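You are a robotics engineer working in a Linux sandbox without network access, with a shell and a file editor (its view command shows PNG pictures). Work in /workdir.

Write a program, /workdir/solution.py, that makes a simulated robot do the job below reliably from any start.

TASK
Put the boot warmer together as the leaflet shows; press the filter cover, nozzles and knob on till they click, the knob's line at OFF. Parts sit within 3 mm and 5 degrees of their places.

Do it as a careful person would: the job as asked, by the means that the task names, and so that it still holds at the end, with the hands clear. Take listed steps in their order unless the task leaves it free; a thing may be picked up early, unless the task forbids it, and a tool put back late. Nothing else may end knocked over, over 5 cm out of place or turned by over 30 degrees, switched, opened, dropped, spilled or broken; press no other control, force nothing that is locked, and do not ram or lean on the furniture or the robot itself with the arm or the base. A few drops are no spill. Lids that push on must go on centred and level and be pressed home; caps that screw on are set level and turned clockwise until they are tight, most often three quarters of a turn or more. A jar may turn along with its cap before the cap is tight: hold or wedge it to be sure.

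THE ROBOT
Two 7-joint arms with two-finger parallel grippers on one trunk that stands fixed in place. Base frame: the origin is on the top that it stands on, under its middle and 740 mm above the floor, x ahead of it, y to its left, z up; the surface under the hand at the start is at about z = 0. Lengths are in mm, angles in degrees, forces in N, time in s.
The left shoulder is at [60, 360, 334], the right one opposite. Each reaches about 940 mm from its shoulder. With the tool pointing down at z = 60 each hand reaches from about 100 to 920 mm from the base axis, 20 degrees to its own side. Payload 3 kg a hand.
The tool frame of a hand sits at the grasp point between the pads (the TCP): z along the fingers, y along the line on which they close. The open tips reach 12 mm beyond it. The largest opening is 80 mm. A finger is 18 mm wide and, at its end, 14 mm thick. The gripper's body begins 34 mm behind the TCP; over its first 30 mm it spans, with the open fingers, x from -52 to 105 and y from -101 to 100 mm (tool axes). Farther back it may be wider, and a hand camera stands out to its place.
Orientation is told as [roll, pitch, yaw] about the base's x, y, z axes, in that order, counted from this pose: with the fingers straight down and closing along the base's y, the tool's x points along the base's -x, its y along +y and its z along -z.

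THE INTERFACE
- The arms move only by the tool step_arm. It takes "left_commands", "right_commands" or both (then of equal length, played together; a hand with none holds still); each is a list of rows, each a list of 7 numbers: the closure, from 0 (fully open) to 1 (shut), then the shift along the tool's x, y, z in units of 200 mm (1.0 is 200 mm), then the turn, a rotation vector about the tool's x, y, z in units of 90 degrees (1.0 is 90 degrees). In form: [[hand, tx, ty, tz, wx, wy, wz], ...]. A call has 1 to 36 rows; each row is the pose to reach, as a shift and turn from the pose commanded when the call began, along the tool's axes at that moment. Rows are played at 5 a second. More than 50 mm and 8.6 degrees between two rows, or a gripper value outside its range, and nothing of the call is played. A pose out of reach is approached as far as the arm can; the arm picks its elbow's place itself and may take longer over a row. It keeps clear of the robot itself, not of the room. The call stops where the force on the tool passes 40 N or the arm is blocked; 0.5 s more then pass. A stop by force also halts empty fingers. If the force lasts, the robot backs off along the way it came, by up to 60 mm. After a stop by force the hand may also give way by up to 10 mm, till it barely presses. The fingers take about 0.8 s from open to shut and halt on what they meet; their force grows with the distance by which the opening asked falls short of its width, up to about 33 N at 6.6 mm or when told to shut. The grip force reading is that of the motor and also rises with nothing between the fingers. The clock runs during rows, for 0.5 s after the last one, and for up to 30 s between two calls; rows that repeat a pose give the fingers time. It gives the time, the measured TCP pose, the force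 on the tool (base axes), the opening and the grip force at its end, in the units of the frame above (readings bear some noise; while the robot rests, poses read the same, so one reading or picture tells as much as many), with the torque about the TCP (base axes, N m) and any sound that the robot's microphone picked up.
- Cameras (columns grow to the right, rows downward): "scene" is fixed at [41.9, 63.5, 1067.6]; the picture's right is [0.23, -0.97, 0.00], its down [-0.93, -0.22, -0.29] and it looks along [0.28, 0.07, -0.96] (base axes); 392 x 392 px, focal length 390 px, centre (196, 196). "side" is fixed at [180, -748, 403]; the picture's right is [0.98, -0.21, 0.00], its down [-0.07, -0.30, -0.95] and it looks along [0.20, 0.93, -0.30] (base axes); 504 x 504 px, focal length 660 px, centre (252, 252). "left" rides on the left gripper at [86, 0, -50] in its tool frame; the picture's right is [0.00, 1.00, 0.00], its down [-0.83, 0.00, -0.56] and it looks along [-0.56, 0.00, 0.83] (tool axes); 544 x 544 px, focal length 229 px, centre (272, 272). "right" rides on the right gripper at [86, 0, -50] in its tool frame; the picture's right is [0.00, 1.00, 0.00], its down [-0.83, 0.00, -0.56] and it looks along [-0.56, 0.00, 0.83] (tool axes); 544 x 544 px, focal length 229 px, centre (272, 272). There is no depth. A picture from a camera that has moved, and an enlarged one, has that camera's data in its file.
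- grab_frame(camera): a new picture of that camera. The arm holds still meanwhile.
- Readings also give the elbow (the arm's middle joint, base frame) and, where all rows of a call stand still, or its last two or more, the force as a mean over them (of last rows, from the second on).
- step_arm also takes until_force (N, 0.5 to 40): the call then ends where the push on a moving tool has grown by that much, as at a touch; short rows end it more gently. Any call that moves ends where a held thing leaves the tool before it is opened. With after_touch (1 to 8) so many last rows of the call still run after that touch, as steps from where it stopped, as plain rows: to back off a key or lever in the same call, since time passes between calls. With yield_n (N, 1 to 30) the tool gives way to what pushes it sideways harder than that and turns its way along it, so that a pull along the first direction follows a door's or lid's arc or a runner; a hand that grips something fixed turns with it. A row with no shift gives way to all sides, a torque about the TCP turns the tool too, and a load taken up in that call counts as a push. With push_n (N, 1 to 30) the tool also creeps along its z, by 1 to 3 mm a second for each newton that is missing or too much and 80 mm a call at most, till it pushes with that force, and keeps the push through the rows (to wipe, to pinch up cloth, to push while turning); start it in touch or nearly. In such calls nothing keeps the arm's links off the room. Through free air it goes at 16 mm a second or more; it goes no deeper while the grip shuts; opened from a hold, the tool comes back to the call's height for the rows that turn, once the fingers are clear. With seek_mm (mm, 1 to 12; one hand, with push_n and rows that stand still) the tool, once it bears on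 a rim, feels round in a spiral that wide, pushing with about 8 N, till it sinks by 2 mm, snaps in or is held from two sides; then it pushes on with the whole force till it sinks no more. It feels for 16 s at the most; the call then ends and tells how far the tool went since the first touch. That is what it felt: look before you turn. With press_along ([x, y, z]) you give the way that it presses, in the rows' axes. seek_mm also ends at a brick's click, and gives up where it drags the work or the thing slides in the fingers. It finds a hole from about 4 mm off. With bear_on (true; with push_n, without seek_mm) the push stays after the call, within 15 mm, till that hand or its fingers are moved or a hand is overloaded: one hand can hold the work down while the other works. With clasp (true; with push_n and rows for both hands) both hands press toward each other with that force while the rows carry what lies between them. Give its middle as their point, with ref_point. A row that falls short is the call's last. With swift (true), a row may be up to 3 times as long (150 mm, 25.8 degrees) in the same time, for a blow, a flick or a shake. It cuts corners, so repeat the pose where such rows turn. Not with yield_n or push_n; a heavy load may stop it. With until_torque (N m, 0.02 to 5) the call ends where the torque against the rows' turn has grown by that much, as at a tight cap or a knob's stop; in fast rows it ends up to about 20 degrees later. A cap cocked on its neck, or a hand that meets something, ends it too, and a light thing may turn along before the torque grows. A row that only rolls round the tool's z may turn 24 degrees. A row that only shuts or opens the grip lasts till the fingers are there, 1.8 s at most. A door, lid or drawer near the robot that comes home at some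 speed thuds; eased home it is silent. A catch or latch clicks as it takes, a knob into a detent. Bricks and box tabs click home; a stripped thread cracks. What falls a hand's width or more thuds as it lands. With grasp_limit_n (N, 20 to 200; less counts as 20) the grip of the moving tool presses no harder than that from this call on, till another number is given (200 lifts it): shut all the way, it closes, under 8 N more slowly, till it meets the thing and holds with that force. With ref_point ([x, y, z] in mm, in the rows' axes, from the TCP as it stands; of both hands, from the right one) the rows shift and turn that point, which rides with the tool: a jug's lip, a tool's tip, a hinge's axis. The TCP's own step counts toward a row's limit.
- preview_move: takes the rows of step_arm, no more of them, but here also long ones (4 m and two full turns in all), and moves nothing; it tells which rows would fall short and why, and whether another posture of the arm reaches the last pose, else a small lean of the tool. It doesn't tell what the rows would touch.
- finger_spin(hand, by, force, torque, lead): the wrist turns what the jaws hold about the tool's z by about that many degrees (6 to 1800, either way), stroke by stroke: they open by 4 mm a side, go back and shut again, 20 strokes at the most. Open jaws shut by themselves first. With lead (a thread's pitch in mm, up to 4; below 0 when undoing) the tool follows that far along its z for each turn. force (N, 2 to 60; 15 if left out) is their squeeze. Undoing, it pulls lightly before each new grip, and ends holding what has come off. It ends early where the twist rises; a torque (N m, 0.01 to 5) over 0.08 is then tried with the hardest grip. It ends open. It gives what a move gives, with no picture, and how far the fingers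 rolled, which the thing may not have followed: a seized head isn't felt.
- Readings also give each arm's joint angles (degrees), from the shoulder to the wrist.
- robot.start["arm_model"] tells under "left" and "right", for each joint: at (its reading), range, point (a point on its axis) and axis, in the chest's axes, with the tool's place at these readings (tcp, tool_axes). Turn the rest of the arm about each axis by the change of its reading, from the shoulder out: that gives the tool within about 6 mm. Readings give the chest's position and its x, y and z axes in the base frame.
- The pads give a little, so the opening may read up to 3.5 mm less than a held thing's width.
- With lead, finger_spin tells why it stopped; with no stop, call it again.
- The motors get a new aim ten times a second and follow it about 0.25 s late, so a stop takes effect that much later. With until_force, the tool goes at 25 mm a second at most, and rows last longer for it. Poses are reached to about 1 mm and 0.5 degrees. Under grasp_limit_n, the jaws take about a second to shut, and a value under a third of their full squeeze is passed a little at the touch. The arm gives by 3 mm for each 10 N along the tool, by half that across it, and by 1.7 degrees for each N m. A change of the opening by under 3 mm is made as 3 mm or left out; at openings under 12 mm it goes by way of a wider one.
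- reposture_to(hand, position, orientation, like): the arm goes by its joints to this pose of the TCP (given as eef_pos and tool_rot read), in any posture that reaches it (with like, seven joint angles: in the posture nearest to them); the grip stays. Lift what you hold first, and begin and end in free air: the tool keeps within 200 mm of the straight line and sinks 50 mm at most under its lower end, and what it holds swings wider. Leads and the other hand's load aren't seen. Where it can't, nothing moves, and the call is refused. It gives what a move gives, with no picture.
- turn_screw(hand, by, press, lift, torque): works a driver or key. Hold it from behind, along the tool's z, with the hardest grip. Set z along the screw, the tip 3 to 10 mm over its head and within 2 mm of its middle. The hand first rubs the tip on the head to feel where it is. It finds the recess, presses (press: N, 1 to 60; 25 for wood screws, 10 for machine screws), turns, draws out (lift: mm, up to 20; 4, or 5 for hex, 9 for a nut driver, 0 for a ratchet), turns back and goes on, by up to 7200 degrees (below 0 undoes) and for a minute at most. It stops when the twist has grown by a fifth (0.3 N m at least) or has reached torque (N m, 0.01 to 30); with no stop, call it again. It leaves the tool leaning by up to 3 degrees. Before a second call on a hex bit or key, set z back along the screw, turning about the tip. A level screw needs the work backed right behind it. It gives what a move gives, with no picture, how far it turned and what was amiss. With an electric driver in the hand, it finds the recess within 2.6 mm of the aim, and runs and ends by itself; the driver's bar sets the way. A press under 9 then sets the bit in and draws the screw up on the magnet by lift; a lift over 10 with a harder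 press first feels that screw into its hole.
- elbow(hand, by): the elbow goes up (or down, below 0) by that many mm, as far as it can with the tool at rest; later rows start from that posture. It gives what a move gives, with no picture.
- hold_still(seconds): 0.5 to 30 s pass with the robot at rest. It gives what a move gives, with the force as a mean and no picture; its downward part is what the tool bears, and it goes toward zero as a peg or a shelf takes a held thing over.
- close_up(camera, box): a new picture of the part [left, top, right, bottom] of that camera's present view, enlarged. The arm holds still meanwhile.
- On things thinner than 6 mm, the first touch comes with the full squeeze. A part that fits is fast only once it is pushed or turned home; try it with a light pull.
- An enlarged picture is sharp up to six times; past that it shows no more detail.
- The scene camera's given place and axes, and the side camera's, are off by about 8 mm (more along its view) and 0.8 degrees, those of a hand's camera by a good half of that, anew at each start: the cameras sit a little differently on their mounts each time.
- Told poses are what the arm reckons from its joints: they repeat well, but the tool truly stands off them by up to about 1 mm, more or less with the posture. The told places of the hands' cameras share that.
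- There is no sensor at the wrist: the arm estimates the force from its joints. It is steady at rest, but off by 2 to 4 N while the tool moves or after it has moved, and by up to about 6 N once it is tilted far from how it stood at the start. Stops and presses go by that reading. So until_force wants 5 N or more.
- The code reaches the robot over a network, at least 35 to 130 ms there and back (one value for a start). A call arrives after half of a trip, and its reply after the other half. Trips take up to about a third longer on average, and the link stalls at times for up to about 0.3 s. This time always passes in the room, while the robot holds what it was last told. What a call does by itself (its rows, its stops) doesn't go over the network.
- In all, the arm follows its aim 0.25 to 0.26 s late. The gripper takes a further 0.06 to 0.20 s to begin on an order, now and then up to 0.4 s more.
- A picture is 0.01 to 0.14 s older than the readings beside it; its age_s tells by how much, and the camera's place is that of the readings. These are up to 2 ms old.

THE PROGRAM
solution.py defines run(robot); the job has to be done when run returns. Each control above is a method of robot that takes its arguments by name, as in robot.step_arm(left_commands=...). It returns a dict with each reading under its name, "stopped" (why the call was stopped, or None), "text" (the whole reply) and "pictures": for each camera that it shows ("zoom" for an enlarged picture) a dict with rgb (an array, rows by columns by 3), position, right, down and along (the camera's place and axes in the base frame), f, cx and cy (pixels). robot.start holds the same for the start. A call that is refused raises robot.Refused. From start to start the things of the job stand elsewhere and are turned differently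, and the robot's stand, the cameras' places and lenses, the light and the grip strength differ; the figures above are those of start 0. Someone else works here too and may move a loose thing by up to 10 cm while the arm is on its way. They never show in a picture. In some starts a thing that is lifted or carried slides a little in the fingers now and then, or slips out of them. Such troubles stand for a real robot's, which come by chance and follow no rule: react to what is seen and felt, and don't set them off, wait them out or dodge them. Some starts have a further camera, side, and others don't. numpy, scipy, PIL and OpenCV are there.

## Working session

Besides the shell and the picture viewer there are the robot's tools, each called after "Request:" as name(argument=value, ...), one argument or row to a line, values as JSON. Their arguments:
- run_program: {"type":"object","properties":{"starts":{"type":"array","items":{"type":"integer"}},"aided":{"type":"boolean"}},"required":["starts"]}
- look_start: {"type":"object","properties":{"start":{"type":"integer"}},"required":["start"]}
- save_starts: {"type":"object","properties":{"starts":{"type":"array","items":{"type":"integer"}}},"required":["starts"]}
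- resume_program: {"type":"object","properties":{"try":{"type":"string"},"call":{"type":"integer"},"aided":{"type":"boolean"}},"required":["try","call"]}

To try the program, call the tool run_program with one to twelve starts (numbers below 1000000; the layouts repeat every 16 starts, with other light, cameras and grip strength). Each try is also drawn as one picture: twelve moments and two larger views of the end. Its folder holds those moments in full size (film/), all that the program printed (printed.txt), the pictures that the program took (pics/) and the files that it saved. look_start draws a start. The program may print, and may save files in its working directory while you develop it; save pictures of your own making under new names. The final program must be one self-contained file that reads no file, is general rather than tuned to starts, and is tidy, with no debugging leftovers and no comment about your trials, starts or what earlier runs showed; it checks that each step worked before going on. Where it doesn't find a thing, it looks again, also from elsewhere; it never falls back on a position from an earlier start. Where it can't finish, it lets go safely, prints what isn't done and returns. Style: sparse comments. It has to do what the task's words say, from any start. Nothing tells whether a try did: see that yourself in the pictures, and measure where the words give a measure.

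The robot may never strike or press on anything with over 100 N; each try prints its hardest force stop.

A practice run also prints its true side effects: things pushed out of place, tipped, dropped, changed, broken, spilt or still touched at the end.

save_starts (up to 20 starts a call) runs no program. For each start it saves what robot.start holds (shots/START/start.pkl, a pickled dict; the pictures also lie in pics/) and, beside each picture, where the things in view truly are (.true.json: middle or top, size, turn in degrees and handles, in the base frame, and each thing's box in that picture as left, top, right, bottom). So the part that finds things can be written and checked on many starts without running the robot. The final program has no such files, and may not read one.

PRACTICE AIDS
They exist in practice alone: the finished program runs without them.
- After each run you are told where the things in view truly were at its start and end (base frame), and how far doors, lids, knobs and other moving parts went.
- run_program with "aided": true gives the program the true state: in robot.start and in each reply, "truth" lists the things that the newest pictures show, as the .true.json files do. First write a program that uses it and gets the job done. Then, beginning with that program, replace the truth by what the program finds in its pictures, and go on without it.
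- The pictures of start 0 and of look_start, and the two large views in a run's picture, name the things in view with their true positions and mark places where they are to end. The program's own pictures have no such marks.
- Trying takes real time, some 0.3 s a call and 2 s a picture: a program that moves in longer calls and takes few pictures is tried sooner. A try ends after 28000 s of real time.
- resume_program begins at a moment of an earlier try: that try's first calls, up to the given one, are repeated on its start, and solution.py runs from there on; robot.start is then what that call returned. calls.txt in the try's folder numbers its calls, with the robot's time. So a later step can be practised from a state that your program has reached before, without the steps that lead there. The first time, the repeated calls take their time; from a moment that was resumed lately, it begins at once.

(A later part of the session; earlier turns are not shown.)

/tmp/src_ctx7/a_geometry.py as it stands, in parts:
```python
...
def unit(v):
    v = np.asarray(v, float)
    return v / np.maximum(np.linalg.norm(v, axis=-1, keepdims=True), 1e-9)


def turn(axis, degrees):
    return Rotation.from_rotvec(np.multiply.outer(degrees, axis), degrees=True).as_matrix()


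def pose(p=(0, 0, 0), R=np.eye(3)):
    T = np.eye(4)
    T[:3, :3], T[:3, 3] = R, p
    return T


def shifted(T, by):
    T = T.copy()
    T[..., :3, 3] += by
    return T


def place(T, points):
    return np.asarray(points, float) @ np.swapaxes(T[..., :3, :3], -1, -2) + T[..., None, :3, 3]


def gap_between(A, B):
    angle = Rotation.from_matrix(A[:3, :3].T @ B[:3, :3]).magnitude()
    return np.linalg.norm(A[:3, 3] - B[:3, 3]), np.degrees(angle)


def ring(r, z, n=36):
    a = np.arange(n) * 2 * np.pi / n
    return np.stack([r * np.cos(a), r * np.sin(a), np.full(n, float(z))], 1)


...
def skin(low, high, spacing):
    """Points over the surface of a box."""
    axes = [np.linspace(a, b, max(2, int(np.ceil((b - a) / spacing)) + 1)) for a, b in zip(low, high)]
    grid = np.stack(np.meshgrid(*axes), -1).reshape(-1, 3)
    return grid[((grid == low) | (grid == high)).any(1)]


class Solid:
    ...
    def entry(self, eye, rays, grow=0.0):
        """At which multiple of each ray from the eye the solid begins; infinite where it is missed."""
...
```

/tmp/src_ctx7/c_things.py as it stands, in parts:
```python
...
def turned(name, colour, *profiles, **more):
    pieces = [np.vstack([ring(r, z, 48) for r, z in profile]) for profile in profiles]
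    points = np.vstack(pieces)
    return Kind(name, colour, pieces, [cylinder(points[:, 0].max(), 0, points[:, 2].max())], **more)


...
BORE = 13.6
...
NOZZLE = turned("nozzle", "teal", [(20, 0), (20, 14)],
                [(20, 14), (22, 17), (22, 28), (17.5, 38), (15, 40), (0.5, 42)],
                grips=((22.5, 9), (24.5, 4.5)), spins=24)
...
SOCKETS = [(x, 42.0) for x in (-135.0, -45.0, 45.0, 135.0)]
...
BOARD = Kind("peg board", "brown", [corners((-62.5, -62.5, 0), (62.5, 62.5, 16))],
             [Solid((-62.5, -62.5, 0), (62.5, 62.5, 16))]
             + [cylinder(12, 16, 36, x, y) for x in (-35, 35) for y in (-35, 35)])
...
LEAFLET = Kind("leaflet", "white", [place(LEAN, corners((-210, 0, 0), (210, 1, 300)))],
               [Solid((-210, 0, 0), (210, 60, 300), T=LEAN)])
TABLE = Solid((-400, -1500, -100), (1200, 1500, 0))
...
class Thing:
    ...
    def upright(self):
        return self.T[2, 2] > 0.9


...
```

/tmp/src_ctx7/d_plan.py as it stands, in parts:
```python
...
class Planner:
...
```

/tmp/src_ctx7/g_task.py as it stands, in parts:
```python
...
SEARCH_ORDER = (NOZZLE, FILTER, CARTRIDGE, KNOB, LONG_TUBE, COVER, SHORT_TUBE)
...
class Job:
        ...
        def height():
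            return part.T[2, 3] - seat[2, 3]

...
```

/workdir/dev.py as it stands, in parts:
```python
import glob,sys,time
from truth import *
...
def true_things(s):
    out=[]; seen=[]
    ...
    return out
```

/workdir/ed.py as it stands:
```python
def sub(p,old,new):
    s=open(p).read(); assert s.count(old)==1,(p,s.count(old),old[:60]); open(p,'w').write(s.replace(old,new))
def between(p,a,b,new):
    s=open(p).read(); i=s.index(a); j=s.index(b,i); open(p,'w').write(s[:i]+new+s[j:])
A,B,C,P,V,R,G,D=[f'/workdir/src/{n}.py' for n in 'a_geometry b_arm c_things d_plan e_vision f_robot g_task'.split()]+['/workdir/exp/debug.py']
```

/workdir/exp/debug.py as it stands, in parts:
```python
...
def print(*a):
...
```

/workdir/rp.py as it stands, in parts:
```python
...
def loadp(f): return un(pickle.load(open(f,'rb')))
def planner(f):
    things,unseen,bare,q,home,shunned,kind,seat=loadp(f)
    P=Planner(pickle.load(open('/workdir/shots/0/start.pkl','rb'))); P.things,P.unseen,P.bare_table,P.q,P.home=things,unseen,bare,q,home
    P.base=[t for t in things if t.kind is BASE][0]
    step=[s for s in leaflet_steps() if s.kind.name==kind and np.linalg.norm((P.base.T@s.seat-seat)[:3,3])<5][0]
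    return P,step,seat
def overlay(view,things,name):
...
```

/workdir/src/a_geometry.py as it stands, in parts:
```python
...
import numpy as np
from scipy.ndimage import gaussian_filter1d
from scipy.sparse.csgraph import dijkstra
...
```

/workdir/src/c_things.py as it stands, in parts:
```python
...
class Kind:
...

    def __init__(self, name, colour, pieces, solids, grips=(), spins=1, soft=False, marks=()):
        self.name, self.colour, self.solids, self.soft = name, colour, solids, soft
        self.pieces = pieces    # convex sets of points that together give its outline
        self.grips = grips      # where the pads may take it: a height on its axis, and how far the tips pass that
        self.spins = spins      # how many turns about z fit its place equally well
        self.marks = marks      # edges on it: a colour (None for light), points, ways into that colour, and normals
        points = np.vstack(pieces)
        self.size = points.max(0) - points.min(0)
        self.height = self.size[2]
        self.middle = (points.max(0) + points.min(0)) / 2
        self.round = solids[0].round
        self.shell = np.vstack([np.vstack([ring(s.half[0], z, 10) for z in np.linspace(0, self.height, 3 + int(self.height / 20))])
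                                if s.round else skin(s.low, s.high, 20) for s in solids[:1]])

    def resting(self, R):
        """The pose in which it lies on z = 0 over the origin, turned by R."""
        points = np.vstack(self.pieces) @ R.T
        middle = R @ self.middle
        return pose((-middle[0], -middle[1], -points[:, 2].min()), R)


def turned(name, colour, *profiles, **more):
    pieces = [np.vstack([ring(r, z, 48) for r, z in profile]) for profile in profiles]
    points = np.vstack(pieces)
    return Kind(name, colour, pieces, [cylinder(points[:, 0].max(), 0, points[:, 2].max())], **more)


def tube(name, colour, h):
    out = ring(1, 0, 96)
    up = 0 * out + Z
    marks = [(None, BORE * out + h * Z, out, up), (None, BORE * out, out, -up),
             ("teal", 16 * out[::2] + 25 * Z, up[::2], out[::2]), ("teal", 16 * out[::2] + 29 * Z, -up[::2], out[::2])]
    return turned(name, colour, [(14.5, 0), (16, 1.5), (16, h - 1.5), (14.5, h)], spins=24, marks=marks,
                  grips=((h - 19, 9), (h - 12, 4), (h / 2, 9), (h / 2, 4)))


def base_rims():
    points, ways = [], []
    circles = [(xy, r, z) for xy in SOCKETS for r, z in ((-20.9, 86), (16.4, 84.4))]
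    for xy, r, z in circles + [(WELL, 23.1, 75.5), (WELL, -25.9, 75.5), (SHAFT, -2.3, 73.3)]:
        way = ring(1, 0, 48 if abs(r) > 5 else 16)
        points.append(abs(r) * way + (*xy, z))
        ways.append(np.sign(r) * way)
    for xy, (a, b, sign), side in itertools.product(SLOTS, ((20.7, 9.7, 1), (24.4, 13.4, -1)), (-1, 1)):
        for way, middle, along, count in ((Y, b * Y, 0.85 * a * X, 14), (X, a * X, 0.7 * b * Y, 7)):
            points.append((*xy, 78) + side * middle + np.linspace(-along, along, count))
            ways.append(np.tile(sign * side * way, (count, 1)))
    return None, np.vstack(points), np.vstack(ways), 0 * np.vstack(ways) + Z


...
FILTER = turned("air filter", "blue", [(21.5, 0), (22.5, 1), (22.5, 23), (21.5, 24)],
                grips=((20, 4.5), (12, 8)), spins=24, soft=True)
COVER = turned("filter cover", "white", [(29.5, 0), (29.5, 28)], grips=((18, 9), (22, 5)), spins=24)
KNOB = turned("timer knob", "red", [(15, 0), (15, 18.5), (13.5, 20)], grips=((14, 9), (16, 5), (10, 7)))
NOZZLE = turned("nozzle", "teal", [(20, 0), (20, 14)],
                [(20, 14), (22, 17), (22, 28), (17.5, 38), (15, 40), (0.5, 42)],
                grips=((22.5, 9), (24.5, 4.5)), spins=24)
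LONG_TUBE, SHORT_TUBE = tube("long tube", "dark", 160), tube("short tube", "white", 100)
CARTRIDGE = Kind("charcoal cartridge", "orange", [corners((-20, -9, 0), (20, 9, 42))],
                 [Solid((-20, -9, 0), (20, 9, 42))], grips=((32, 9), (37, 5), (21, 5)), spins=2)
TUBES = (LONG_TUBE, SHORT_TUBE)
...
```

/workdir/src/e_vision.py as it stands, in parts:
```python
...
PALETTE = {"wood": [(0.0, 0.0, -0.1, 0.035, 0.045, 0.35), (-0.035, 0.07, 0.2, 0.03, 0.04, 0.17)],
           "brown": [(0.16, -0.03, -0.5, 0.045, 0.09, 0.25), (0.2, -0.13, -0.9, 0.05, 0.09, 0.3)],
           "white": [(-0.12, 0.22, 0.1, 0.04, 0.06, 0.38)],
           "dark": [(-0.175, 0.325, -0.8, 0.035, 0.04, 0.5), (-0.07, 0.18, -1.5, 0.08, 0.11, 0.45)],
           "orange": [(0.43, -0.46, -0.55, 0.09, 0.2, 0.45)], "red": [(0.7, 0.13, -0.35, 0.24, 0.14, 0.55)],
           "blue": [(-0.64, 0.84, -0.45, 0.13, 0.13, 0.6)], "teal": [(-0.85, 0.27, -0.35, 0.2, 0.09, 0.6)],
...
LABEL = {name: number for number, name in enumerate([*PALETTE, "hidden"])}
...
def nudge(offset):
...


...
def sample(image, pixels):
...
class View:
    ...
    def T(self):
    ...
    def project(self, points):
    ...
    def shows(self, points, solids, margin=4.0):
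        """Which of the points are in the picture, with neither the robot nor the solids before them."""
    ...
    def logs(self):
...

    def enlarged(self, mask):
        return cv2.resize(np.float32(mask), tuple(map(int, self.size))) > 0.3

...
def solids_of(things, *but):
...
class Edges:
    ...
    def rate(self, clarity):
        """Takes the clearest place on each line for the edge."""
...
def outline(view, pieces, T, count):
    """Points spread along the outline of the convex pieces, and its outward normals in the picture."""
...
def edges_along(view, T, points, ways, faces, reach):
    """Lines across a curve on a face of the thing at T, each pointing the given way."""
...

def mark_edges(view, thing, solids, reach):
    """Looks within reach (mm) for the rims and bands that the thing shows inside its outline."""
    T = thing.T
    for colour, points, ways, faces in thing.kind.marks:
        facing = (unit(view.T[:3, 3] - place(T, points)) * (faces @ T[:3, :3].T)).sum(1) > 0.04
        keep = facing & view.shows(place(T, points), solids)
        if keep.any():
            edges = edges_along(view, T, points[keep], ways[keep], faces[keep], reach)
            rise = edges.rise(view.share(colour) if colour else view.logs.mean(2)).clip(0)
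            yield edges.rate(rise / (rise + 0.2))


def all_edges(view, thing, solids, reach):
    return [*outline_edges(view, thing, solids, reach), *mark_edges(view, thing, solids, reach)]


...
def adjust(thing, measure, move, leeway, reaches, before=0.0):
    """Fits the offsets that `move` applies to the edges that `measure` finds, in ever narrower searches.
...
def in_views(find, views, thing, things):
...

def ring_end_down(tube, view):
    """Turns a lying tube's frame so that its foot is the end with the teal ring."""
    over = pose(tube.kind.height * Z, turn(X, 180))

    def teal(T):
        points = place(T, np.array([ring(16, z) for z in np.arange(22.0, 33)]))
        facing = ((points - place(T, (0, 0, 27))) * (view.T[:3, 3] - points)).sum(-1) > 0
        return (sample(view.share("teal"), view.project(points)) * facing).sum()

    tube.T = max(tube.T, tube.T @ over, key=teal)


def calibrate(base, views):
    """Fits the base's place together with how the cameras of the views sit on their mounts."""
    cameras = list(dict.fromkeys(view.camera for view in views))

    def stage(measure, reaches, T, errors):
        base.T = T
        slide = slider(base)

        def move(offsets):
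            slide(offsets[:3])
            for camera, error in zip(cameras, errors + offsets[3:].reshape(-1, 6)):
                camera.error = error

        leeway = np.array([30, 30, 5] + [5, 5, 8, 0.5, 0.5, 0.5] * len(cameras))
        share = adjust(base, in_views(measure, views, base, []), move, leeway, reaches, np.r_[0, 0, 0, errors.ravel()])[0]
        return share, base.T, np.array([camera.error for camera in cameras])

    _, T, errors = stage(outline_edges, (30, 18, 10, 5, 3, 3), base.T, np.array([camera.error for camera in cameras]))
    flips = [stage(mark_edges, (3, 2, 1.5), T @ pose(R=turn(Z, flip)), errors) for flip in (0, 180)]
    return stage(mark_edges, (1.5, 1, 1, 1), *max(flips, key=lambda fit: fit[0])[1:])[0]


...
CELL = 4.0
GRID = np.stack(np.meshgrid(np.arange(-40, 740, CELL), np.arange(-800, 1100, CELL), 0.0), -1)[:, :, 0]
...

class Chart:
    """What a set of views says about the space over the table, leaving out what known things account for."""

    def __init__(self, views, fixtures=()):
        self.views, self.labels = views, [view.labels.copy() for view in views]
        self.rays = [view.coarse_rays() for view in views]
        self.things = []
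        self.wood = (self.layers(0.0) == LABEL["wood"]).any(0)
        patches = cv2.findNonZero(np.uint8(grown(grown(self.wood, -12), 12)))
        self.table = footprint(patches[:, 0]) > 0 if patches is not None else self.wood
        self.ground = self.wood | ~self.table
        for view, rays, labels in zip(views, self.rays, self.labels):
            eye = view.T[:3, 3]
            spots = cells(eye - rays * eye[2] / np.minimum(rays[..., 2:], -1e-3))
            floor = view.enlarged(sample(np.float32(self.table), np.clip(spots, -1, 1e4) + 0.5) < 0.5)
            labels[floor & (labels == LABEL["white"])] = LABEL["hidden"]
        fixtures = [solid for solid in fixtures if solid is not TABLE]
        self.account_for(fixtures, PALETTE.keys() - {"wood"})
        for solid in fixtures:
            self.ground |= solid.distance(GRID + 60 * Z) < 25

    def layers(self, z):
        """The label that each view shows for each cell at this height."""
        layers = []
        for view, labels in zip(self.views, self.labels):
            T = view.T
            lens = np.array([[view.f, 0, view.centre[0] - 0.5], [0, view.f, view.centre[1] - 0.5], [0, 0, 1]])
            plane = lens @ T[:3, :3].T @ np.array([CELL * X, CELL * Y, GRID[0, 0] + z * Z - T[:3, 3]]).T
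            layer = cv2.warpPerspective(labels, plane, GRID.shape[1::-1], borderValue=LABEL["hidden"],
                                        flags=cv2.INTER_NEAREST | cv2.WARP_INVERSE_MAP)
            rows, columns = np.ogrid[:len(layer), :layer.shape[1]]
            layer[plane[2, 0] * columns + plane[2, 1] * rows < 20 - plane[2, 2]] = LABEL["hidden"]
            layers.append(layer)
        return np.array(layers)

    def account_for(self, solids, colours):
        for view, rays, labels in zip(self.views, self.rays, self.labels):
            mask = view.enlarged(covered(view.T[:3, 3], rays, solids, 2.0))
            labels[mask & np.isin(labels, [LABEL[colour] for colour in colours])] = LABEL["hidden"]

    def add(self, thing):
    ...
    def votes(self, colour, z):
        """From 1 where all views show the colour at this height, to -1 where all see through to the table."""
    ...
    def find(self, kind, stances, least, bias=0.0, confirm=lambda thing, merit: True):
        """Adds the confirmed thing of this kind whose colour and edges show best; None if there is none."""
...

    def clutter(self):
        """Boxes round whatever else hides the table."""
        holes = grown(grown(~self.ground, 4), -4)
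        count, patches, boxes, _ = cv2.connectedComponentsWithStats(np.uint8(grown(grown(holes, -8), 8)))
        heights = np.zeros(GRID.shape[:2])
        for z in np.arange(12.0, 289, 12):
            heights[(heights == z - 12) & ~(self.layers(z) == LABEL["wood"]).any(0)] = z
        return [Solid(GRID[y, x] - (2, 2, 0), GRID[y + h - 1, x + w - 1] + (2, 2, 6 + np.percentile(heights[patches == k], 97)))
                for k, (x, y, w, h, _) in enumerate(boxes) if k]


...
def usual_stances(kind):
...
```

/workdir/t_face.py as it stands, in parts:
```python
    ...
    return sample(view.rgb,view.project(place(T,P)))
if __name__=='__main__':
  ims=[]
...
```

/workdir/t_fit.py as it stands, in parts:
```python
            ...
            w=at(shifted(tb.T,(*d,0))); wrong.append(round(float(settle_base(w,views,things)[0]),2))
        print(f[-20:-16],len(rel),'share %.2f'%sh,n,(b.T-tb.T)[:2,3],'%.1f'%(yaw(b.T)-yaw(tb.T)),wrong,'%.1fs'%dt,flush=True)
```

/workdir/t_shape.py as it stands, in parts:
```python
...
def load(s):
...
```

View /tmp/t2.png

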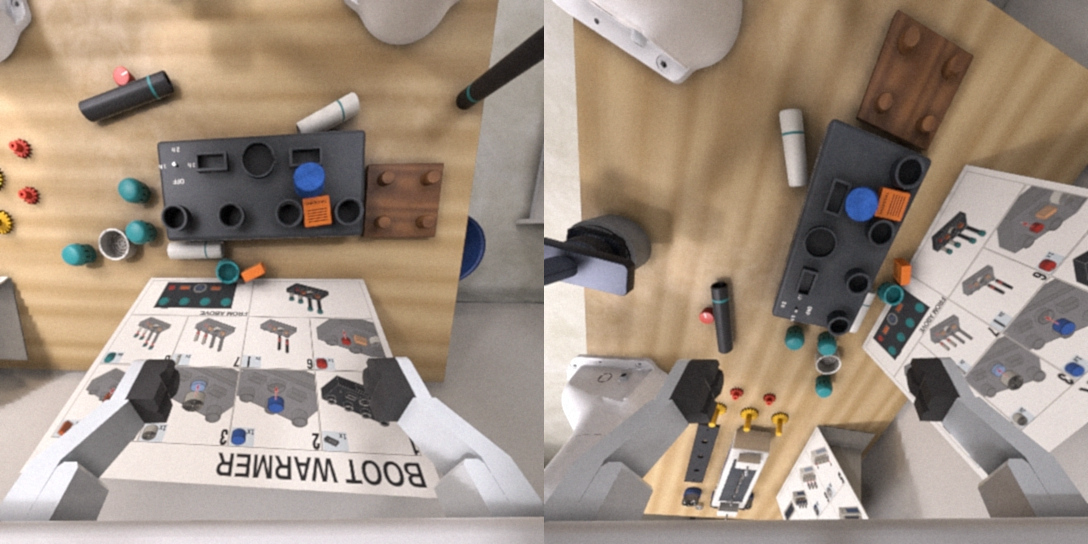

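```bash
cd /workdir && export OMP_NUM_THREADS=1 && cp -r src /tmp/src_ctx8a && cat > /tmp/e2.py <<'EOF'
import sys; sys.path.insert(0,'/workdir')
from ed import *
sub(A,'from scipy.ndimage import gaussian_filter1d','from scipy.ndimage import gaussian_filter1d, map_coordinates, uniform_filter')
sub(C,'soft=False, marks=()):','soft=False, marks=(), signs=()):')
sub(C,'''ways into that colour, and normals
''','''ways into that colour, and normals
        self.signs = signs      # such edges that tell which way up it is
''')
sub(C,'''        return pose((-middle[0], -middle[1], -points[:, 2].min()), R)
''','''        return pose((-middle[0], -middle[1], -points[:, 2].min()), R)

    def level(self, R):
        """The attitude nearest to R in which it can rest on a flat top."""
        up = R[2]
        ways = [Z, -Z, unit(up * (1, 1, 0))] if self.round else [Z, -Z, X, -X, Y, -Y]
        return R @ Rotation.align_vectors([up], [max(ways, key=up.dot)])[0].as_matrix()

    def flips(self):
        """Motions that leave its outline about the same."""
        spins = (0, 180) if self.round else (0, 90, 180, 270)
        return [pose(self.middle, turn(Y, spin)) @ pose(-self.middle) for spin in spins]
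''')
between(C,'def tube(name, colour, h):','def base_rims','''def circles(radii, z, face, width=1.0):
    """Round edges on an end face, light outside of them or, with a radius below 0, inside."""
    out = ring(1, 0, 96)
    points = np.vstack([abs(r) * out + z * Z for r in radii])
    return None, points, np.vstack([np.sign(r) * width * out for r in radii]), 0 * points + face


def stripes():
    points = np.array([(x, y, z) for x in range(-12, 13, 4) for y in (-9, 9) for z in np.linspace(4.45, 23.55, 10)])
    return None, points, np.resize([-Z, Z], points.shape), np.sign(points * Y)


def tube(name, colour, h):
    out = ring(1, 0, 48)
    band = [("teal", 16 * out + z * Z, 0 * out + way, out) for z, way in ((25, Z), (29, -Z))]
    return turned(name, colour, [(14.5, 0), (16, 1.5), (16, h - 1.5), (14.5, h)], spins=24, signs=band,
                  marks=[circles([BORE], h, Z), circles([BORE], 0, -Z), *band],
                  grips=((h - 19, 9), (h - 12, 4), (h / 2, 9), (h / 2, 4)))


''')
sub(C,'''    circles = [(xy, r, z) for xy in SOCKETS for r, z in ((-20.9, 86), (16.4, 84.4))]
    for xy, r, z in circles + [''','''    collars = [(xy, r, z) for xy in SOCKETS for r, z in ((-20.9, 86), (16.4, 84.4))]
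    for xy, r, z in collars + [''')
sub(C,'grips=((18, 9), (22, 5)), spins=24)','''grips=((18, 9), (22, 5), (14, 2)), spins=24,
               signs=[circles([-4.6, 7.9, -11.1, 14.4, -17.5, 20.6], 28, Z)])''')
sub(C,'grips=((14, 9), (16, 5), (10, 7)))','''grips=((14, 9), (16, 5), (10, 7), (10, 2)),
              signs=[circles([4], 0, -Z, 2)])''')
sub(C,'grips=((20, 4.5), (12, 8))','grips=((20, 4.5), (12, 8), (12, 3))')
sub(C,'grips=((22.5, 9), (24.5, 4.5))','grips=((22.5, 9), (24.5, 4.5), (22.5, 2))')
sub(C,'grips=((32, 9), (37, 5), (21, 5)), spins=2)','grips=((32, 9), (37, 5), (21, 5), (21, 1)), spins=2,\n                 signs=[stripes()])')

between(V,'def mark_edges(','def all_edges','''def shown_marks(view, T, marks, solids):
    """Of each mark on a thing at T: the image that it shows in, and its points, ways and normals that are in sight."""
    for colour, points, ways, faces in marks:
        facing = (unit(view.T[:3, 3] - place(T, points)) * (faces @ T[:3, :3].T)).sum(1) > 0.04
        keep = facing & view.shows(place(T, points), solids)
        if keep.any():
            yield view.share(colour) if colour else view.logs.mean(2), points[keep], ways[keep], faces[keep]


def mark_edges(view, thing, solids, reach):
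    """Looks within reach (mm) for the rims and bands that the thing shows inside its outline."""
    for image, *mark in shown_marks(view, thing.T, thing.kind.marks, solids):
        edges = edges_along(view, thing.T, *mark, reach)
        rise = edges.rise(image).clip(0)
        yield edges.rate(rise / (rise + 0.2))


''')
between(V,'def ring_end_down(','def calibrate','''def which_way_up(part, views, things):
    """Flips the part's frame so that its signs lie where the views show them; in doubt, toward upright."""
    def evidence(T):
        rises = [sample(image, view.project(place(T, points + ways))) - sample(image, view.project(place(T, points - ways)))
                 for view in views for image, points, ways, _ in shown_marks(view, T, part.kind.signs, solids_of(things, part))]
        return sum((np.tanh(rise / 0.15) - 0.25).sum() for rise in rises) + 3 * T[2, 2]

    part.T = max((part.T @ flip for flip in part.kind.flips()), key=evidence)


def settle_tumbled(part, guesses, views, things):
    """Fits the pose of a part that may lie in any attitude, from each of the guesses; returns the best share."""
    kind = part.kind

    def fit(T, reaches):
        middle = place(T, kind.middle)[0]

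        def move(offsets):
            part.T = shifted(nudge(offsets) @ shifted(T, -middle), middle)

        return adjust(part, in_views(all_edges, views, part, things), move, [8] * 3 + [20] * 3, reaches)[0], part.T

    fits = sorted((fit(T, (8, 5, 3, 2)) for T in guesses), key=lambda entry: -entry[0])
    share, part.T = max((fit(T @ flip, (4, 2, 1.2, 0.8)) for _, T in fits[:3] for flip in kind.flips()), key=lambda entry: entry[0])
    if kind is not NOZZLE:
        which_way_up(part, views, things)
    flat = pose(R=kind.level(part.T[:3, :3]))
    if gap_between(flat, part.T)[1] < 4:
        part.T = shifted(flat, part.middle - place(flat, kind.middle)[0])
    return share


''')
sub(V,'''    def clutter(self):''','''    def heaps(self, kind):
        """For each place where the kind's colour is left over, poses in any attitude that keep it within that colour."""
        volume = np.array([self.votes(kind.colour, z) for z in np.arange(0, 200, CELL)])
        cores = uniform_filter(volume, int(0.7 * kind.size.min() / CELL), mode="nearest")
        points, random = 0.9 * (kind.shell - kind.middle), np.random.default_rng(0)
        for _ in range(4):
            if cores.max() < 0.4:
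                break
            z, y, x = cell = np.unravel_index(cores.argmax(), cores.shape)
            cores[tuple(slice(max(k - 10, 0), k + 11) for k in cell)] = 0
            poses = np.array([pose(GRID[y, x] + CELL * z * Z, R) for R in Rotation.random(40, random).as_matrix()])
            for spread in np.geomspace(1, 0.15, 12):
                steps = random.normal(0, spread, (len(poses), 30, 6)) * (np.arange(30) > 0)[:, None]
                trials = shifted(np.repeat(poses[:, None], 30, 1), steps[..., :3] * kind.size.max() / 8)
                trials[..., :3, :3] = turn(0.1 * kind.size.max() * steps[..., 3:].reshape(-1, 3), 1).reshape(-1, 30, 3, 3) @ trials[..., :3, :3]
                spots = (place(trials, points) - GRID[0, 0])[..., ::-1] / CELL
                scores = map_coordinates(volume, np.moveaxis(spots, -1, 0), order=1, cval=-1).mean(-1)
                poses = trials[np.arange(len(poses)), scores.argmax(1)]
            if scores.max() > 0.3:
                yield poses[np.argsort(-scores.max(1))[:20]] @ pose(-kind.middle)

    def clutter(self):''')
EOF
python3 /tmp/e2.py && cat > t_tumble.py <<'EOF'
from rp import *
import glob
def stock(run):
    views,known,truth=loadp(run+'/after.pkl')
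    P=Planner(pickle.load(open('/workdir/shots/0/start.pkl','rb')))
    chart=Chart(views,P.fixtures); chart.add(known[0]); away=np.linalg.norm(GRID-known[0].T[:3,3],axis=-1); bias=-np.maximum(away-350,0)/700
    chart.find(LEAFLET,usual_stances(LEAFLET),0.05,bias); chart.find(BOARD,usual_stances(BOARD),0.4,bias)
    return chart,bias,truth
if __name__=='__main__':
  for s in sys.argv[1:]:
    run=f'runs/038_start{s}'; chart,bias,truth=stock(run); near=[loadp(f)+[f] for f in sorted(glob.glob(run+'/near*.pkl'))]; ims=[]
    for kind in SEARCH_ORDER:
        t0=time.time()
        for guesses in chart.heaps(kind):
            part=Thing(kind,guesses[0]); m=[n for n in near if n[0]['name']==kind.name and np.linalg.norm(n[0]['centre']-part.middle)<40]
            if not m: print(s,kind.name,part.middle.round(),'no close-up',round(time.time()-t0,1)); continue
            t,shots,f=min(m,key=lambda n:np.linalg.norm(n[0]['centre']-part.middle)); e0=np.linalg.norm(t['centre']-part.middle); t1=time.time()
            share=settle_tumbled(part,guesses,shots,chart.things)
            print(s,f[-10:-4],kind.name,part.middle.round(),'err %.1f -> %.1f'%(e0,np.linalg.norm(t['centre']-part.middle)),'tilt',t['tilt'],round(np.degrees(np.arccos(part.T[2,2].clip(-1,1)))),'share %.2f'%share,'%.1f s'%(time.time()-t1),flush=True)
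            near=[n for n in near if n[2]!=f]
            overlay(shots[0],[part],f'/tmp/tum_{s}_{f[-6:-4]}.jpg')
    print(s,'MISSED',[(n[2][-10:-4],n[0]['name'],n[0]['centre']) for n in near])
EOF
(python3 t_tumble.py 3 4 > /tmp/a.txt 2>&1 & python3 t_tumble.py 6 14 > /tmp/b.txt 2>&1; wait); cat /tmp/a.txt /tmp/b.txt
```

```text
3 near09 nozzle [ 173. -292.   22.] err 3.4 -> 1.1 tilt 90 90 share 0.85 1.2 s
3 near10 nozzle [495.  15.  23.] err 4.1 -> 1.1 tilt 90 86 share 0.75 1.2 s
3 nozzle [ 375. -246.   21.] no close-up 3.1
3 near08 nozzle [ 363. -141.   21.] err 2.4 -> 0.4 tilt 0 0 share 0.68 1.2 s
3 near07 air filter [367.  -4. 103.] err 9.8 -> 0.7 tilt 84 90 share 0.60 1.0 s
3 air filter [370.  -2.  80.] no close-up 1.5
3 air filter [369.   1.  88.] no close-up 1.6
3 air filter [368.   0.  94.] no close-up 1.6
3 near06 charcoal cartridge [497. 205.   9.] err 9.7 -> 0.7 tilt 90 96 share 0.67 1.2 s
3 near13 timer knob [ 284. -106.   10.] err 3.9 -> 0.9 tilt 0 0 share 0.63 1.1 s
3 timer knob [ 274. -322.   14.] no close-up 1.6
3 timer knob [ 358. -323.   10.] no close-up 1.6
3 near02 long tube [ 186. -199.   16.] err 2.2 -> 0.6 tilt 90 90 share 0.75 4.0 s
3 long tube [ 235. -531.   30.] no close-up 4.6
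3 long tube [ 235. -530.   30.] no close-up 4.7
3 long tube [ 358. -545.   69.] no close-up 4.8
3 filter cover [533. 136.  29.] no close-up 0.5
3 filter cover [544. 299.  29.] no close-up 0.5
3 filter cover [ 640. -432.   24.] no close-up 0.6
3 filter cover [533. 138.  28.] no close-up 0.6
3 short tube [ 628. -435.   30.] no close-up 0.5
3 short tube [ 620. -535.   17.] no close-up 0.5
3 short tube [ 531. -507.   38.] no close-up 0.6
3 short tube [ 630. -436.   20.] no close-up 0.7
3 MISSED [('near04', 'short tube', [137.0, 210.0, 50.0]), ('near05', 'charcoal cartridge', [164.0, 452.0, 21.0])]
4 near10 nozzle [407.   4.  21.] err 0.7 -> 1.0 tilt 0 0 share 0.78 1.2 s
4 near11 nozzle [478. -80.  21.] err 7.2 -> 2.0 tilt 0 0 share 0.71 1.2 s
4 nozzle [ 296. -112.   22.] no close-up 3.1
4 near08 nozzle [324.  -1.  20.] err 1.3 -> 1.1 tilt 0 0 share 0.76 1.2 s
4 near07 air filter [329. 206.  88.] err 19.3 -> 0.6 tilt 21 21 share 0.78 1.0 s
4 air filter [331. 202.  88.] no close-up 1.4
4 air filter [326. 225.  60.] no close-up 1.5
4 air filter [329. 204.  87.] no close-up 1.5
4 charcoal cartridge [371. 363.  49.] no close-up 0.4
4 near05 charcoal cartridge [367. 327. 100.] err 8.7 -> 20.6 tilt 0 50 share 0.35 1.2 s
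4 charcoal cartridge [373. 337.  64.] no close-up 1.7
4 near06 charcoal cartridge [254. 515.  21.] err 3.8 -> 0.9 tilt 0 180 share 0.69 0.8 s
4 timer knob [ 273. -224.   14.] no close-up 0.4
4 timer knob [ 357. -223.   13.] no close-up 0.5
4 near02 long tube [467. 154.  16.] err 4.9 -> 1.4 tilt 90 90 share 0.69 3.7 s
4 long tube [469. 152.  20.] no close-up 4.3
4 long tube [467. 153.  19.] no close-up 4.4
4 long tube [ 347. -433.   77.] no close-up 4.5
4 filter cover [ 640. -324.   31.] no close-up 0.4
4 filter cover [ 653. -329.   25.] no close-up 0.5
4 filter cover [630.  79.  28.] no close-up 0.5
4 filter cover [ 557. -322.   40.] no close-up 0.5
4 short tube [ 533. -403.   36.] no close-up 0.5
4 short tube [ 533. -405.   37.] no close-up 0.6
4 short tube [ 632. -322.   18.] no close-up 0.6
4 short tube [ 636. -320.   20.] no close-up 0.7
4 MISSED [('near03', 'short tube', [413.0, -116.0, 50.0]), ('near12', 'filter cover', [230.0, 129.0, 14.0])]
6 near09 nozzle [327. 662.  35.] err 4.0 -> 3.3 tilt 90 151 share 0.53 1.3 s
6 near10 nozzle [376. 176.  22.] err 5.7 -> 1.5 tilt 0 0 share 0.79 1.3 s
6 near08 nozzle [225. 183.  22.] err 1.8 -> 1.5 tilt 0 0 share 0.96 1.3 s
6 nozzle [538. 108.  21.] no close-up 4.7
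6 near07 air filter [ 86. 586.  13.] err 4.9 -> 1.6 tilt 0 5 share 0.79 1.1 s
6 air filter [403. 971.  20.] no close-up 1.7
6 air filter [369. 978.  22.] no close-up 1.7
6 air filter [399. 949.  21.] no close-up 1.8
6 near05 charcoal cartridge [465. 432.  21.] err 8.3 -> 2.1 tilt 90 0 share 0.58 1.4 s
6 near06 charcoal cartridge [125. 566.  19.] err 5.3 -> 1.5 tilt 54 121 share 0.65 1.0 s
6 charcoal cartridge [121. 566.  21.] no close-up 2.9
6 near13 timer knob [474. 155.  11.] err 3.9 -> 1.5 tilt 180 168 share 0.71 1.1 s
6 timer knob [359. -20.  14.] no close-up 1.6
6 timer knob [275. -21.  14.] no close-up 1.6
6 long tube [198. 416.  82.] no close-up 0.6
6 long tube [ 234. -257.   28.] no close-up 0.7
6 long tube [ 233. -257.   26.] no close-up 0.8
6 long tube [ 352. -272.   79.] no close-up 0.9
6 filter cover [ 640. -122.   30.] no close-up 0.5
6 filter cover [ 647. -130.   29.] no close-up 0.6
6 near12 filter cover [305. 261.  64.] err 32.3 -> 30.4 tilt 90 100 share 0.41 1.0 s
6 filter cover [ 543. -192.   50.] no close-up 1.7
6 short tube [ 583. -209.   48.] no close-up 0.6
6 short tube [ 556. -196.   54.] no close-up 0.7
6 short tube [ 575. -209.   54.] no close-up 0.7
6 short tube [ 633. -128.   15.] no close-up 0.8
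6 MISSED [('near01', 'long tube', [485.0, 454.0, 80.0]), ('near04', 'short tube', [407.0, 647.0, 50.0])]
14 near10 nozzle [ 468. -128.   21.] err 2.1 -> 1.1 tilt 0 0 share 0.92 1.3 s
14 near11 nozzle [ 552. -203.   21.] err 6.6 -> 1.3 tilt 0 0 share 0.95 1.2 s
14 nozzle [196. -77.  21.] no close-up 3.1
14 near09 nozzle [ 680. -132.   25.] err 5.0 -> 2.6 tilt 90 95 share 1.00 0.6 s
14 near07 air filter [ 398. -139.   13.] err 5.1 -> 1.3 tilt 0 0 share 0.91 1.0 s
14 air filter [427. 686.  19.] no close-up 1.6
14 air filter [399. 683.  20.] no close-up 1.6
14 air filter [414. 659.  12.] no close-up 1.7
14 charcoal cartridge [368. 149.  23.] no close-up 0.4
14 charcoal cartridge [370. 240.  22.] no close-up 0.5
14 charcoal cartridge [370. 174.  26.] no close-up 0.5
14 charcoal cartridge [371. 101.  49.] no close-up 0.5
14 near13 timer knob [441. 107.  77.] err 12.2 -> 1.2 tilt 90 90 share 0.99 1.0 s
14 timer knob [439. 105.  77.] no close-up 1.5
14 timer knob [ 275. -324.   14.] no close-up 1.6
14 timer knob [ 360. -324.   10.] no close-up 1.6
14 long tube [234. 411.  91.] no close-up 0.5
14 long tube [471. 525.  49.] no close-up 0.6
14 long tube [ 241. -541.   31.] no close-up 0.7
14 long tube [ 240. -542.   31.] no close-up 0.8
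14 filter cover [653. -89.  30.] no close-up 0.4
14 filter cover [ 650. -432.   31.] no close-up 0.5
14 filter cover [ 650. -423.   29.] no close-up 0.5
14 filter cover [ 621. -425.   31.] no close-up 0.5
14 short tube [ 649. -443.   16.] no close-up 0.5
14 short tube [ 561. -506.   45.] no close-up 0.6
14 short tube [ 639. -438.   16.] no close-up 0.6
14 short tube [ 640. -437.   16.] no close-up 0.7
14 MISSED [('near02', 'long tube', [466.0, 470.0, 80.0]), ('near05', 'charcoal cartridge', [371.0, 129.0, 86.0]), ('near06', 'charcoal cartridge', [356.0, 244.0, 71.0]), ('near12', 'filter cover', [416.0, -187.0, 14.0])]
```

```bash
cd /workdir && export OMP_NUM_THREADS=1 && cat > /tmp/e3.py <<'EOF'
import sys; sys.path.insert(0,'/workdir')
from ed import *
between(V,'    def layers(self, z):','    def account_for','''    def layers(self, z):
        """The label that each view shows for each cell at this height."""
        return np.array([view.over_grid(labels, z, LABEL["hidden"])[0] for view, labels in zip(self.views, self.labels)])

''')
sub(V,'''    def enlarged(self, mask):''','''    def over_grid(self, image, z, outside):
        """What an image of this view has for each cell of the grid at this height, and how deep in the view that lies."""
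        T, scale = self.T, len(image) / self.size[1]
        lens = np.array([[scale * self.f, 0, scale * self.centre[0] - 0.5], [0, scale * self.f, scale * self.centre[1] - 0.5], Z])
        plane = lens @ T[:3, :3].T @ np.array([CELL * X, CELL * Y, GRID[0, 0] + z * Z - T[:3, 3]]).T
        layer = cv2.warpPerspective(image, plane, GRID.shape[1::-1], borderValue=outside,
                                    flags=cv2.INTER_NEAREST | cv2.WARP_INVERSE_MAP)
        rows, columns = np.ogrid[:len(layer), :layer.shape[1]]
        depth = plane[2, 0] * columns + plane[2, 1] * rows + plane[2, 2]
        layer[depth < 20] = outside
        return layer, depth

    def enlarged(self, mask):''')
sub(V,'''        fixtures = [solid for solid in fixtures if solid is not TABLE]
        self.account_for(fixtures, PALETTE.keys() - {"wood"})
        for solid in fixtures:''','''        self.fixtures = [solid for solid in fixtures if solid is not TABLE]
        self.account_for(self.fixtures, PALETTE.keys() - {"wood"})
        for solid in self.fixtures:''')
between(V,'    def heaps(self, kind):','    def clutter','''    def volume(self, kind):
        """For the space over the table, from 1 where all views that see it show the kind's colour, to -1 where none does."""
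        heights, solids = np.arange(0, 200, CELL), self.fixtures + solids_of(self.things)
        total, count = np.zeros((2, len(heights), *GRID.shape[:2]), np.float32)
        for view, rays, labels in zip(self.views, self.rays, self.labels):
            known = np.float32(np.min([solid.entry(view.T[:3, 3], rays) for solid in solids], 0))
            alike = view.labels == LABEL[kind.colour]
            worth = np.float32(np.where(alike, labels != LABEL["hidden"], -1.0 * (view.labels != LABEL["hidden"])))
            for level, z in enumerate(heights):
                votes, depth = view.over_grid(worth, z, 0)
                votes *= depth < view.over_grid(known, z, 0)[0] + 3
                total[level] += votes
                count[level] += votes != 0
        return (total - 1) / (count + 1)

    def heaps(self, kind, bias):
        """For the places where the kind's colour is left over, the best first: poses in any attitude that fill them."""
        volume, found = self.volume(kind), []
        width = int(0.7 * kind.size.min() / CELL)
        cores = uniform_filter(volume, width) - 0.5 * uniform_filter(volume, 4 * width) + bias
        for _ in range(8):
            z, y, x = cell = np.unravel_index(cores.argmax(), cores.shape)
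            cores[tuple(slice(max(k - 10, 0), k + 11) for k in cell)] = -np.inf
            score, poses = fill(volume, kind, GRID[y, x] + CELL * z * Z)
            if score > 0.1:
                found.append((score + bias[y, x], poses))
        found.sort(key=lambda entry: -entry[0])
        middles = [place(poses[0], kind.middle) for _, poses in found]
        return [(score, poses) for k, (score, poses) in enumerate(found)
                if all(np.linalg.norm(middles[k] - other) > kind.size.min() for other in middles[:k])]

''')
sub(V,'''class Chart:''','''def fill(volume, kind, start):
    """How well the kind's shape can take up the high values near the start, and no more; then the poses that do best."""
    def mean_at(T, points):
        spots = (place(T, points) - GRID[0, 0])[..., ::-1] / CELL
        return map_coordinates(volume, np.moveaxis(spots, -1, 0), order=1, cval=-1).mean(-1)

    shell, random = kind.shell - kind.middle, np.random.default_rng(0)
    poses = np.array([pose(start, R) for R in Rotation.random(40, random).as_matrix()])
    for spread in np.geomspace(1, 0.15, 12) * kind.size.max() / 8:
        shifts, spins = random.normal(0, spread, (2, len(poses), 30, 3)) * (np.arange(30) > 0)[:, None]
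        trials = shifted(np.repeat(poses[:, None], 30, 1), shifts)
        trials[..., :3, :3] = turn(spins.reshape(-1, 3), 1).reshape(-1, 30, 3, 3) @ trials[..., :3, :3]
        poses = trials[np.arange(len(poses)), mean_at(trials, shell - 2 * np.sign(shell)).argmax(1)]
    scores = mean_at(poses, 0.7 * shell) - np.maximum(mean_at(poses, shell + 12 * np.sign(shell)) + 0.5, 0)
    return scores.max(), poses[np.argsort(-scores)[:24]] @ pose(-kind.middle)


class Chart:''')
between(V,'    def evidence(T):','    part.T = max((part.T @ flip','''    def evidence(T):
        total = 3 * T[2, 2]
        for view in views:
            slips = skin((-1.2, -1.2, -1.2), (1.2, 1.2, 1.2), 0.8)[:, None]
            for image, points, ways, _ in shown_marks(view, T, part.kind.signs, solids_of(things, part)):
                light, dark = (sample(image, view.project(place(T, points + slips + side * ways))) for side in (1, -1))
                total += (np.tanh((light - dark) / 0.15) - 0.35).sum(1).max()
        return total

''')
EOF
python3 /tmp/e3.py && python3 - <<'EOF'
import sys; sys.path.insert(0,'/workdir')
from ed import *
sub('/workdir/t_tumble.py','for guesses in chart.heaps(kind):','for score,guesses in chart.heaps(kind,bias):')
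sub('/workdir/t_tumble.py',"'no close-up',round(time.time()-t0,1))","'no close-up','score %.2f'%score)")
sub('/workdir/t_tumble.py',"'share %.2f'%share,'%.1f s'%(time.time()-t1)","'score %.2f share %.2f'%(score,share),'%.1f s'%(time.time()-t0)")
EOF
(python3 t_tumble.py 3 4 > /tmp/a.txt 2>&1 & python3 t_tumble.py 6 14 > /tmp/b.txt 2>&1; wait); cat /tmp/a.txt /tmp/b.txt | tr -s ' ' | sed 's/charcoal //; s/no close-up/-/'
```

```text
3 near10 nozzle [495. 15. 23.] err 3.1 -> 1.1 tilt 90 86 score 0.80 share 0.74 2.8 s
3 nozzle [ 374. -245. 24.] - score 0.74
3 near08 nozzle [ 363. -141. 21.] err 1.2 -> 0.4 tilt 0 0 score 0.63 share 0.69 4.1 s
3 near09 nozzle [ 173. -292. 22.] err 2.9 -> 1.1 tilt 90 90 score 0.54 share 0.85 5.4 s
3 near07 air filter [368. -4. 103.] err 1.5 -> 0.8 tilt 84 90 score 0.82 share 0.61 2.4 s
3 near06 cartridge [497. 205. 9.] err 4.4 -> 0.7 tilt 90 84 score 0.73 share 0.67 2.5 s
3 near05 cartridge [164. 451. 21.] err 2.6 -> 0.9 tilt 0 0 score 0.27 share 0.70 3.8 s
3 near13 timer knob [ 284. -106. 10.] err 2.6 -> 1.0 tilt 0 0 score 0.76 share 0.62 2.5 s
3 timer knob [ 357. -321. 13.] - score 0.45
3 timer knob [ 273. -323. 10.] - score 0.45
3 near02 long tube [ 187. -199. 16.] err 12.7 -> 0.4 tilt 90 90 score 0.76 share 0.80 6.8 s
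3 long tube [182. 376. 92.] - score 0.59
3 long tube [537. 17. 33.] - score 0.36
3 filter cover [530. 126. 29.] - score 0.77
3 filter cover [528. 270. 30.] - score 0.71
3 filter cover [542. 299. 33.] - score 0.67
3 filter cover [539. -81. 32.] - score 0.57
3 filter cover [138. 204. 42.] - score 0.29
3 filter cover [503. 129. 161.] - score 0.14
3 short tube [532. 132. 21.] - score 0.78
3 short tube [537. 288. 23.] - score 0.77
3 short tube [555. 309. 48.] - score 0.63
3 near04 short tube [137. 210. 51.] err 1.2 -> 0.8 tilt 0 0 score 0.54 share 0.94 7.2 s
3 short tube [549. -79. 51.] - score 0.53
3 short tube [320. 512. 15.] - score 0.19
3 MISSED []
4 nozzle [ 297. -111. 22.] - score 0.80
4 near11 nozzle [478. -80. 21.] err 3.9 -> 1.9 tilt 0 0 score 0.78 share 0.71 3.0 s
4 near08 nozzle [324. -1. 20.] err 1.9 -> 1.1 tilt 0 0 score 0.78 share 0.74 4.4 s
4 near10 nozzle [407. 4. 21.] err 1.6 -> 1.0 tilt 0 0 score 0.76 share 0.78 5.8 s
4 near07 air filter [329. 206. 88.] err 1.9 -> 0.6 tilt 21 21 score 0.82 share 0.78 2.6 s
4 air filter [335. 212. 116.] - score 0.14
4 near05 cartridge [369. 337. 83.] err 2.1 -> 1.0 tilt 0 0 score 0.70 share 0.69 2.8 s
4 near06 cartridge [254. 515. 21.] err 1.9 -> 0.9 tilt 0 0 score 0.50 share 0.68 3.8 s
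4 timer knob [ 357. -223. 12.] - score 0.49
4 timer knob [ 274. -223. 12.] - score 0.49
4 near02 long tube [467. 154. 16.] err 11.2 -> 1.4 tilt 90 90 score 0.61 share 0.69 6.7 s
4 long tube [166. 439. 83.] - score 0.59
4 long tube [ 235. -428. 30.] - score 0.06
4 near12 filter cover [229. 129. 15.] err 12.4 -> 1.4 tilt 0 0 score 0.78 share 0.61 2.6 s
4 filter cover [239. 437. 52.] - score 0.50
4 filter cover [642. 74. 25.] - score 0.40
4 filter cover [ 412. -113. 49.] - score 0.36
4 filter cover [612. 481. 33.] - score 0.30
4 short tube [233. 128. 31.] - score 0.61
4 short tube [238. 436. 53.] - score 0.60
4 near03 short tube [ 413. -117. 50.] err 2.4 -> 0.7 tilt 0 0 score 0.53 share 0.73 7.2 s
4 short tube [636. 66. 38.] - score 0.44
4 short tube [623. 479. 32.] - score 0.34
4 MISSED []
6 near09 nozzle [324. 663. 39.] err 2.9 -> 2.4 tilt 90 90 score 0.80 share 0.68 2.8 s
6 near08 nozzle [225. 183. 22.] err 2.2 -> 1.5 tilt 0 0 score 0.78 share 0.96 4.1 s
6 nozzle [538. 109. 22.] - score 0.76
6 near10 nozzle [376. 176. 22.] err 1.1 -> 1.5 tilt 0 0 score 0.74 share 0.78 5.5 s
6 near07 air filter [ 86. 586. 13.] err 8.1 -> 1.6 tilt 0 5 score 0.55 share 0.77 2.4 s
6 near06 cartridge [124. 566. 21.] err 2.5 -> 1.3 tilt 54 54 score 0.64 share 0.85 2.1 s
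6 near05 cartridge [465. 432. 21.] err 7.5 -> 2.1 tilt 90 90 score 0.58 share 0.60 3.3 s
6 cartridge [460. 426. 47.] - score 0.11
6 near13 timer knob [474. 155. 12.] err 5.7 -> 2.6 tilt 180 168 score 0.79 share 0.70 2.5 s
6 timer knob [358. -21. 9.] - score 0.51
6 timer knob [275. -21. 11.] - score 0.46
6 long tube [198. 417. 97.] - score 0.66
6 near01 long tube [484. 455. 81.] err 18.8 -> 1.9 tilt 0 0 score 0.34 share 0.79 7.4 s
6 long tube [ 236. -215. 36.] - score 0.16
6 near12 filter cover [306. 250. 93.] err 0.6 -> 1.9 tilt 90 90 score 0.72 share 0.84 2.7 s
6 filter cover [404. 646. 51.] - score 0.54
6 filter cover [437. 753. 42.] - score 0.28
6 filter cover [656. 625. 28.] - score 0.22
6 filter cover [650. 209. 28.] - score 0.19
6 filter cover [438. 773. 22.] - score 0.04
6 near04 short tube [406. 648. 51.] err 3.5 -> 2.0 tilt 0 0 score 0.68 share 0.65 7.0 s
6 short tube [311. 245. 97.] - score 0.61
6 short tube [437. 764. 38.] - score 0.41
6 short tube [-10. 507. 98.] - score 0.27
6 short tube [659. 621. 35.] - score 0.23
6 MISSED []
14 near11 nozzle [ 552. -203. 21.] err 2.3 -> 1.3 tilt 0 0 score 0.80 share 0.95 2.9 s
14 nozzle [196. -77. 24.] - score 0.80
14 near10 nozzle [ 468. -128. 21.] err 2.7 -> 1.2 tilt 0 0 score 0.76 share 0.95 4.3 s
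14 near09 nozzle [ 680. -132. 25.] err 5.3 -> 3.1 tilt 90 95 score 0.46 share 0.99 5.0 s
14 near07 air filter [ 398. -139. 13.] err 5.8 -> 1.3 tilt 0 0 score 0.78 share 0.91 2.7 s
14 near05 cartridge [372. 128. 86.] err 2.0 -> 1.2 tilt 90 90 score 0.77 share 0.81 2.8 s
14 near06 cartridge [358. 244. 71.] err 2.8 -> 1.7 tilt 90 94 score 0.33 share 0.74 4.2 s
14 near13 timer knob [441. 107. 77.] err 7.1 -> 1.2 tilt 90 90 score 0.81 share 0.99 2.7 s
14 timer knob [ 359. -323. 10.] - score 0.53
14 timer knob [ 276. -323. 9.] - score 0.46
14 long tube [233. 410. 91.] - score 0.62
14 near02 long tube [467. 470. 81.] err 13.5 -> 1.7 tilt 0 0 score 0.57 share 0.53 7.5 s
14 long tube [ 242. -530. 32.] - score 0.11
14 near12 filter cover [ 418. -187. 15.] err 11.3 -> 2.1 tilt 180 180 score 0.63 share 0.91 2.6 s
14 filter cover [661. -90. 30.] - score 0.42
14 filter cover [292. 490. 33.] - score 0.30
14 filter cover [664. 319. 29.] - score 0.22
14 short tube [ 422. -185. 30.] - score 0.57
14 short tube [666. -91. 35.] - score 0.45
14 short tube [295. 497. 53.] - score 0.23
14 short tube [667. 321. 34.] - score 0.14
14 MISSED []
```

```bash
cd /workdir && export OMP_NUM_THREADS=1 && cat > /tmp/l.py <<'EOF'
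import sys; sys.path.insert(0,'/workdir')
from t_tumble import *
for s in (0,3,4,6,14):
    chart,bias,truth=stock(f'/workdir/runs/038_start{s}'); print(s,[(t.kind.name,t.T[:3,3].round(),round(np.degrees(np.arctan2(t.T[1,0],t.T[0,0])))) for t in chart.things])
EOF
python3 /tmp/l.py; grep -h STOCK runs/037_*/debug.txt runs/038_*/debug.txt | grep -o "base([^)]*)\|leaf([^)]*)" | tr '\n' ' ' | sed 's/base/\nbase/g' | sort | uniq -c | awk '{printf "%s %s %s; ",$1,$2,$3}'
```

```text
0 [('warmer base', array([361., 135.,   0.]), -88), ('leaflet', array([521., 116.,   0.]), -90), ('peg board', array([378., 379.,   0.]), 0)]
3 [('warmer base', array([327., 132.,   0.]), -91), ('leaflet', array([566., 103.,   0.]), -90), ('peg board', array([379., 380.,   0.]), 0)]
4 [('warmer base', array([369., 232.,   0.]), -91), ('leaflet', array([488., 268.,   0.]), -87), ('peg board', array([378., 478.,   0.]), 0)]
6 [('warmer base', array([349., 397.,   0.]), -88), ('leaflet', array([521., 417.,   0.]), -90), ('peg board', array([325., 672.,   0.]), -3)]
14 [('warmer base', array([399., 107.,   0.]), -93), ('leaflet', array([522., 116.,   0.]), -90), ('peg board', array([379., 380.,   0.]), 0)]
1  ; 1 base(327,132,43) leaf(593,115,132); 1 base(337,54,43) leaf(535,127,132); 1 base(348,397,43) leaf(592,417,132); 1 base(350,211,43) leaf(592,216,132); 1 base(357,215,43) leaf(599,209,132); 2 base(358,116,43) leaf(600,111,132); 1 base(358,117,43) leaf(597,116,132); 1 base(358,315,43) leaf(595,339,132); 1 base(361,135,43) leaf(592,116,132); 1 base(361,135,43) leaf(593,117,132); 1 base(361,232,43) leaf(595,230,132); 2 base(369,132,43) leaf(585,78,132); 1 base(369,232,43) leaf(559,271,132); 1 base(392,205,43) leaf(592,215,132); 1 base(393,228,43) leaf(595,229,132); 1 base(394,307,43) leaf(594,339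,132); 3 base(399,106,43) leaf(593,116,132); 2 base(399,107,43) leaf(593,116,132); 1 base(407,123,43) leaf(584,110,132); 
```

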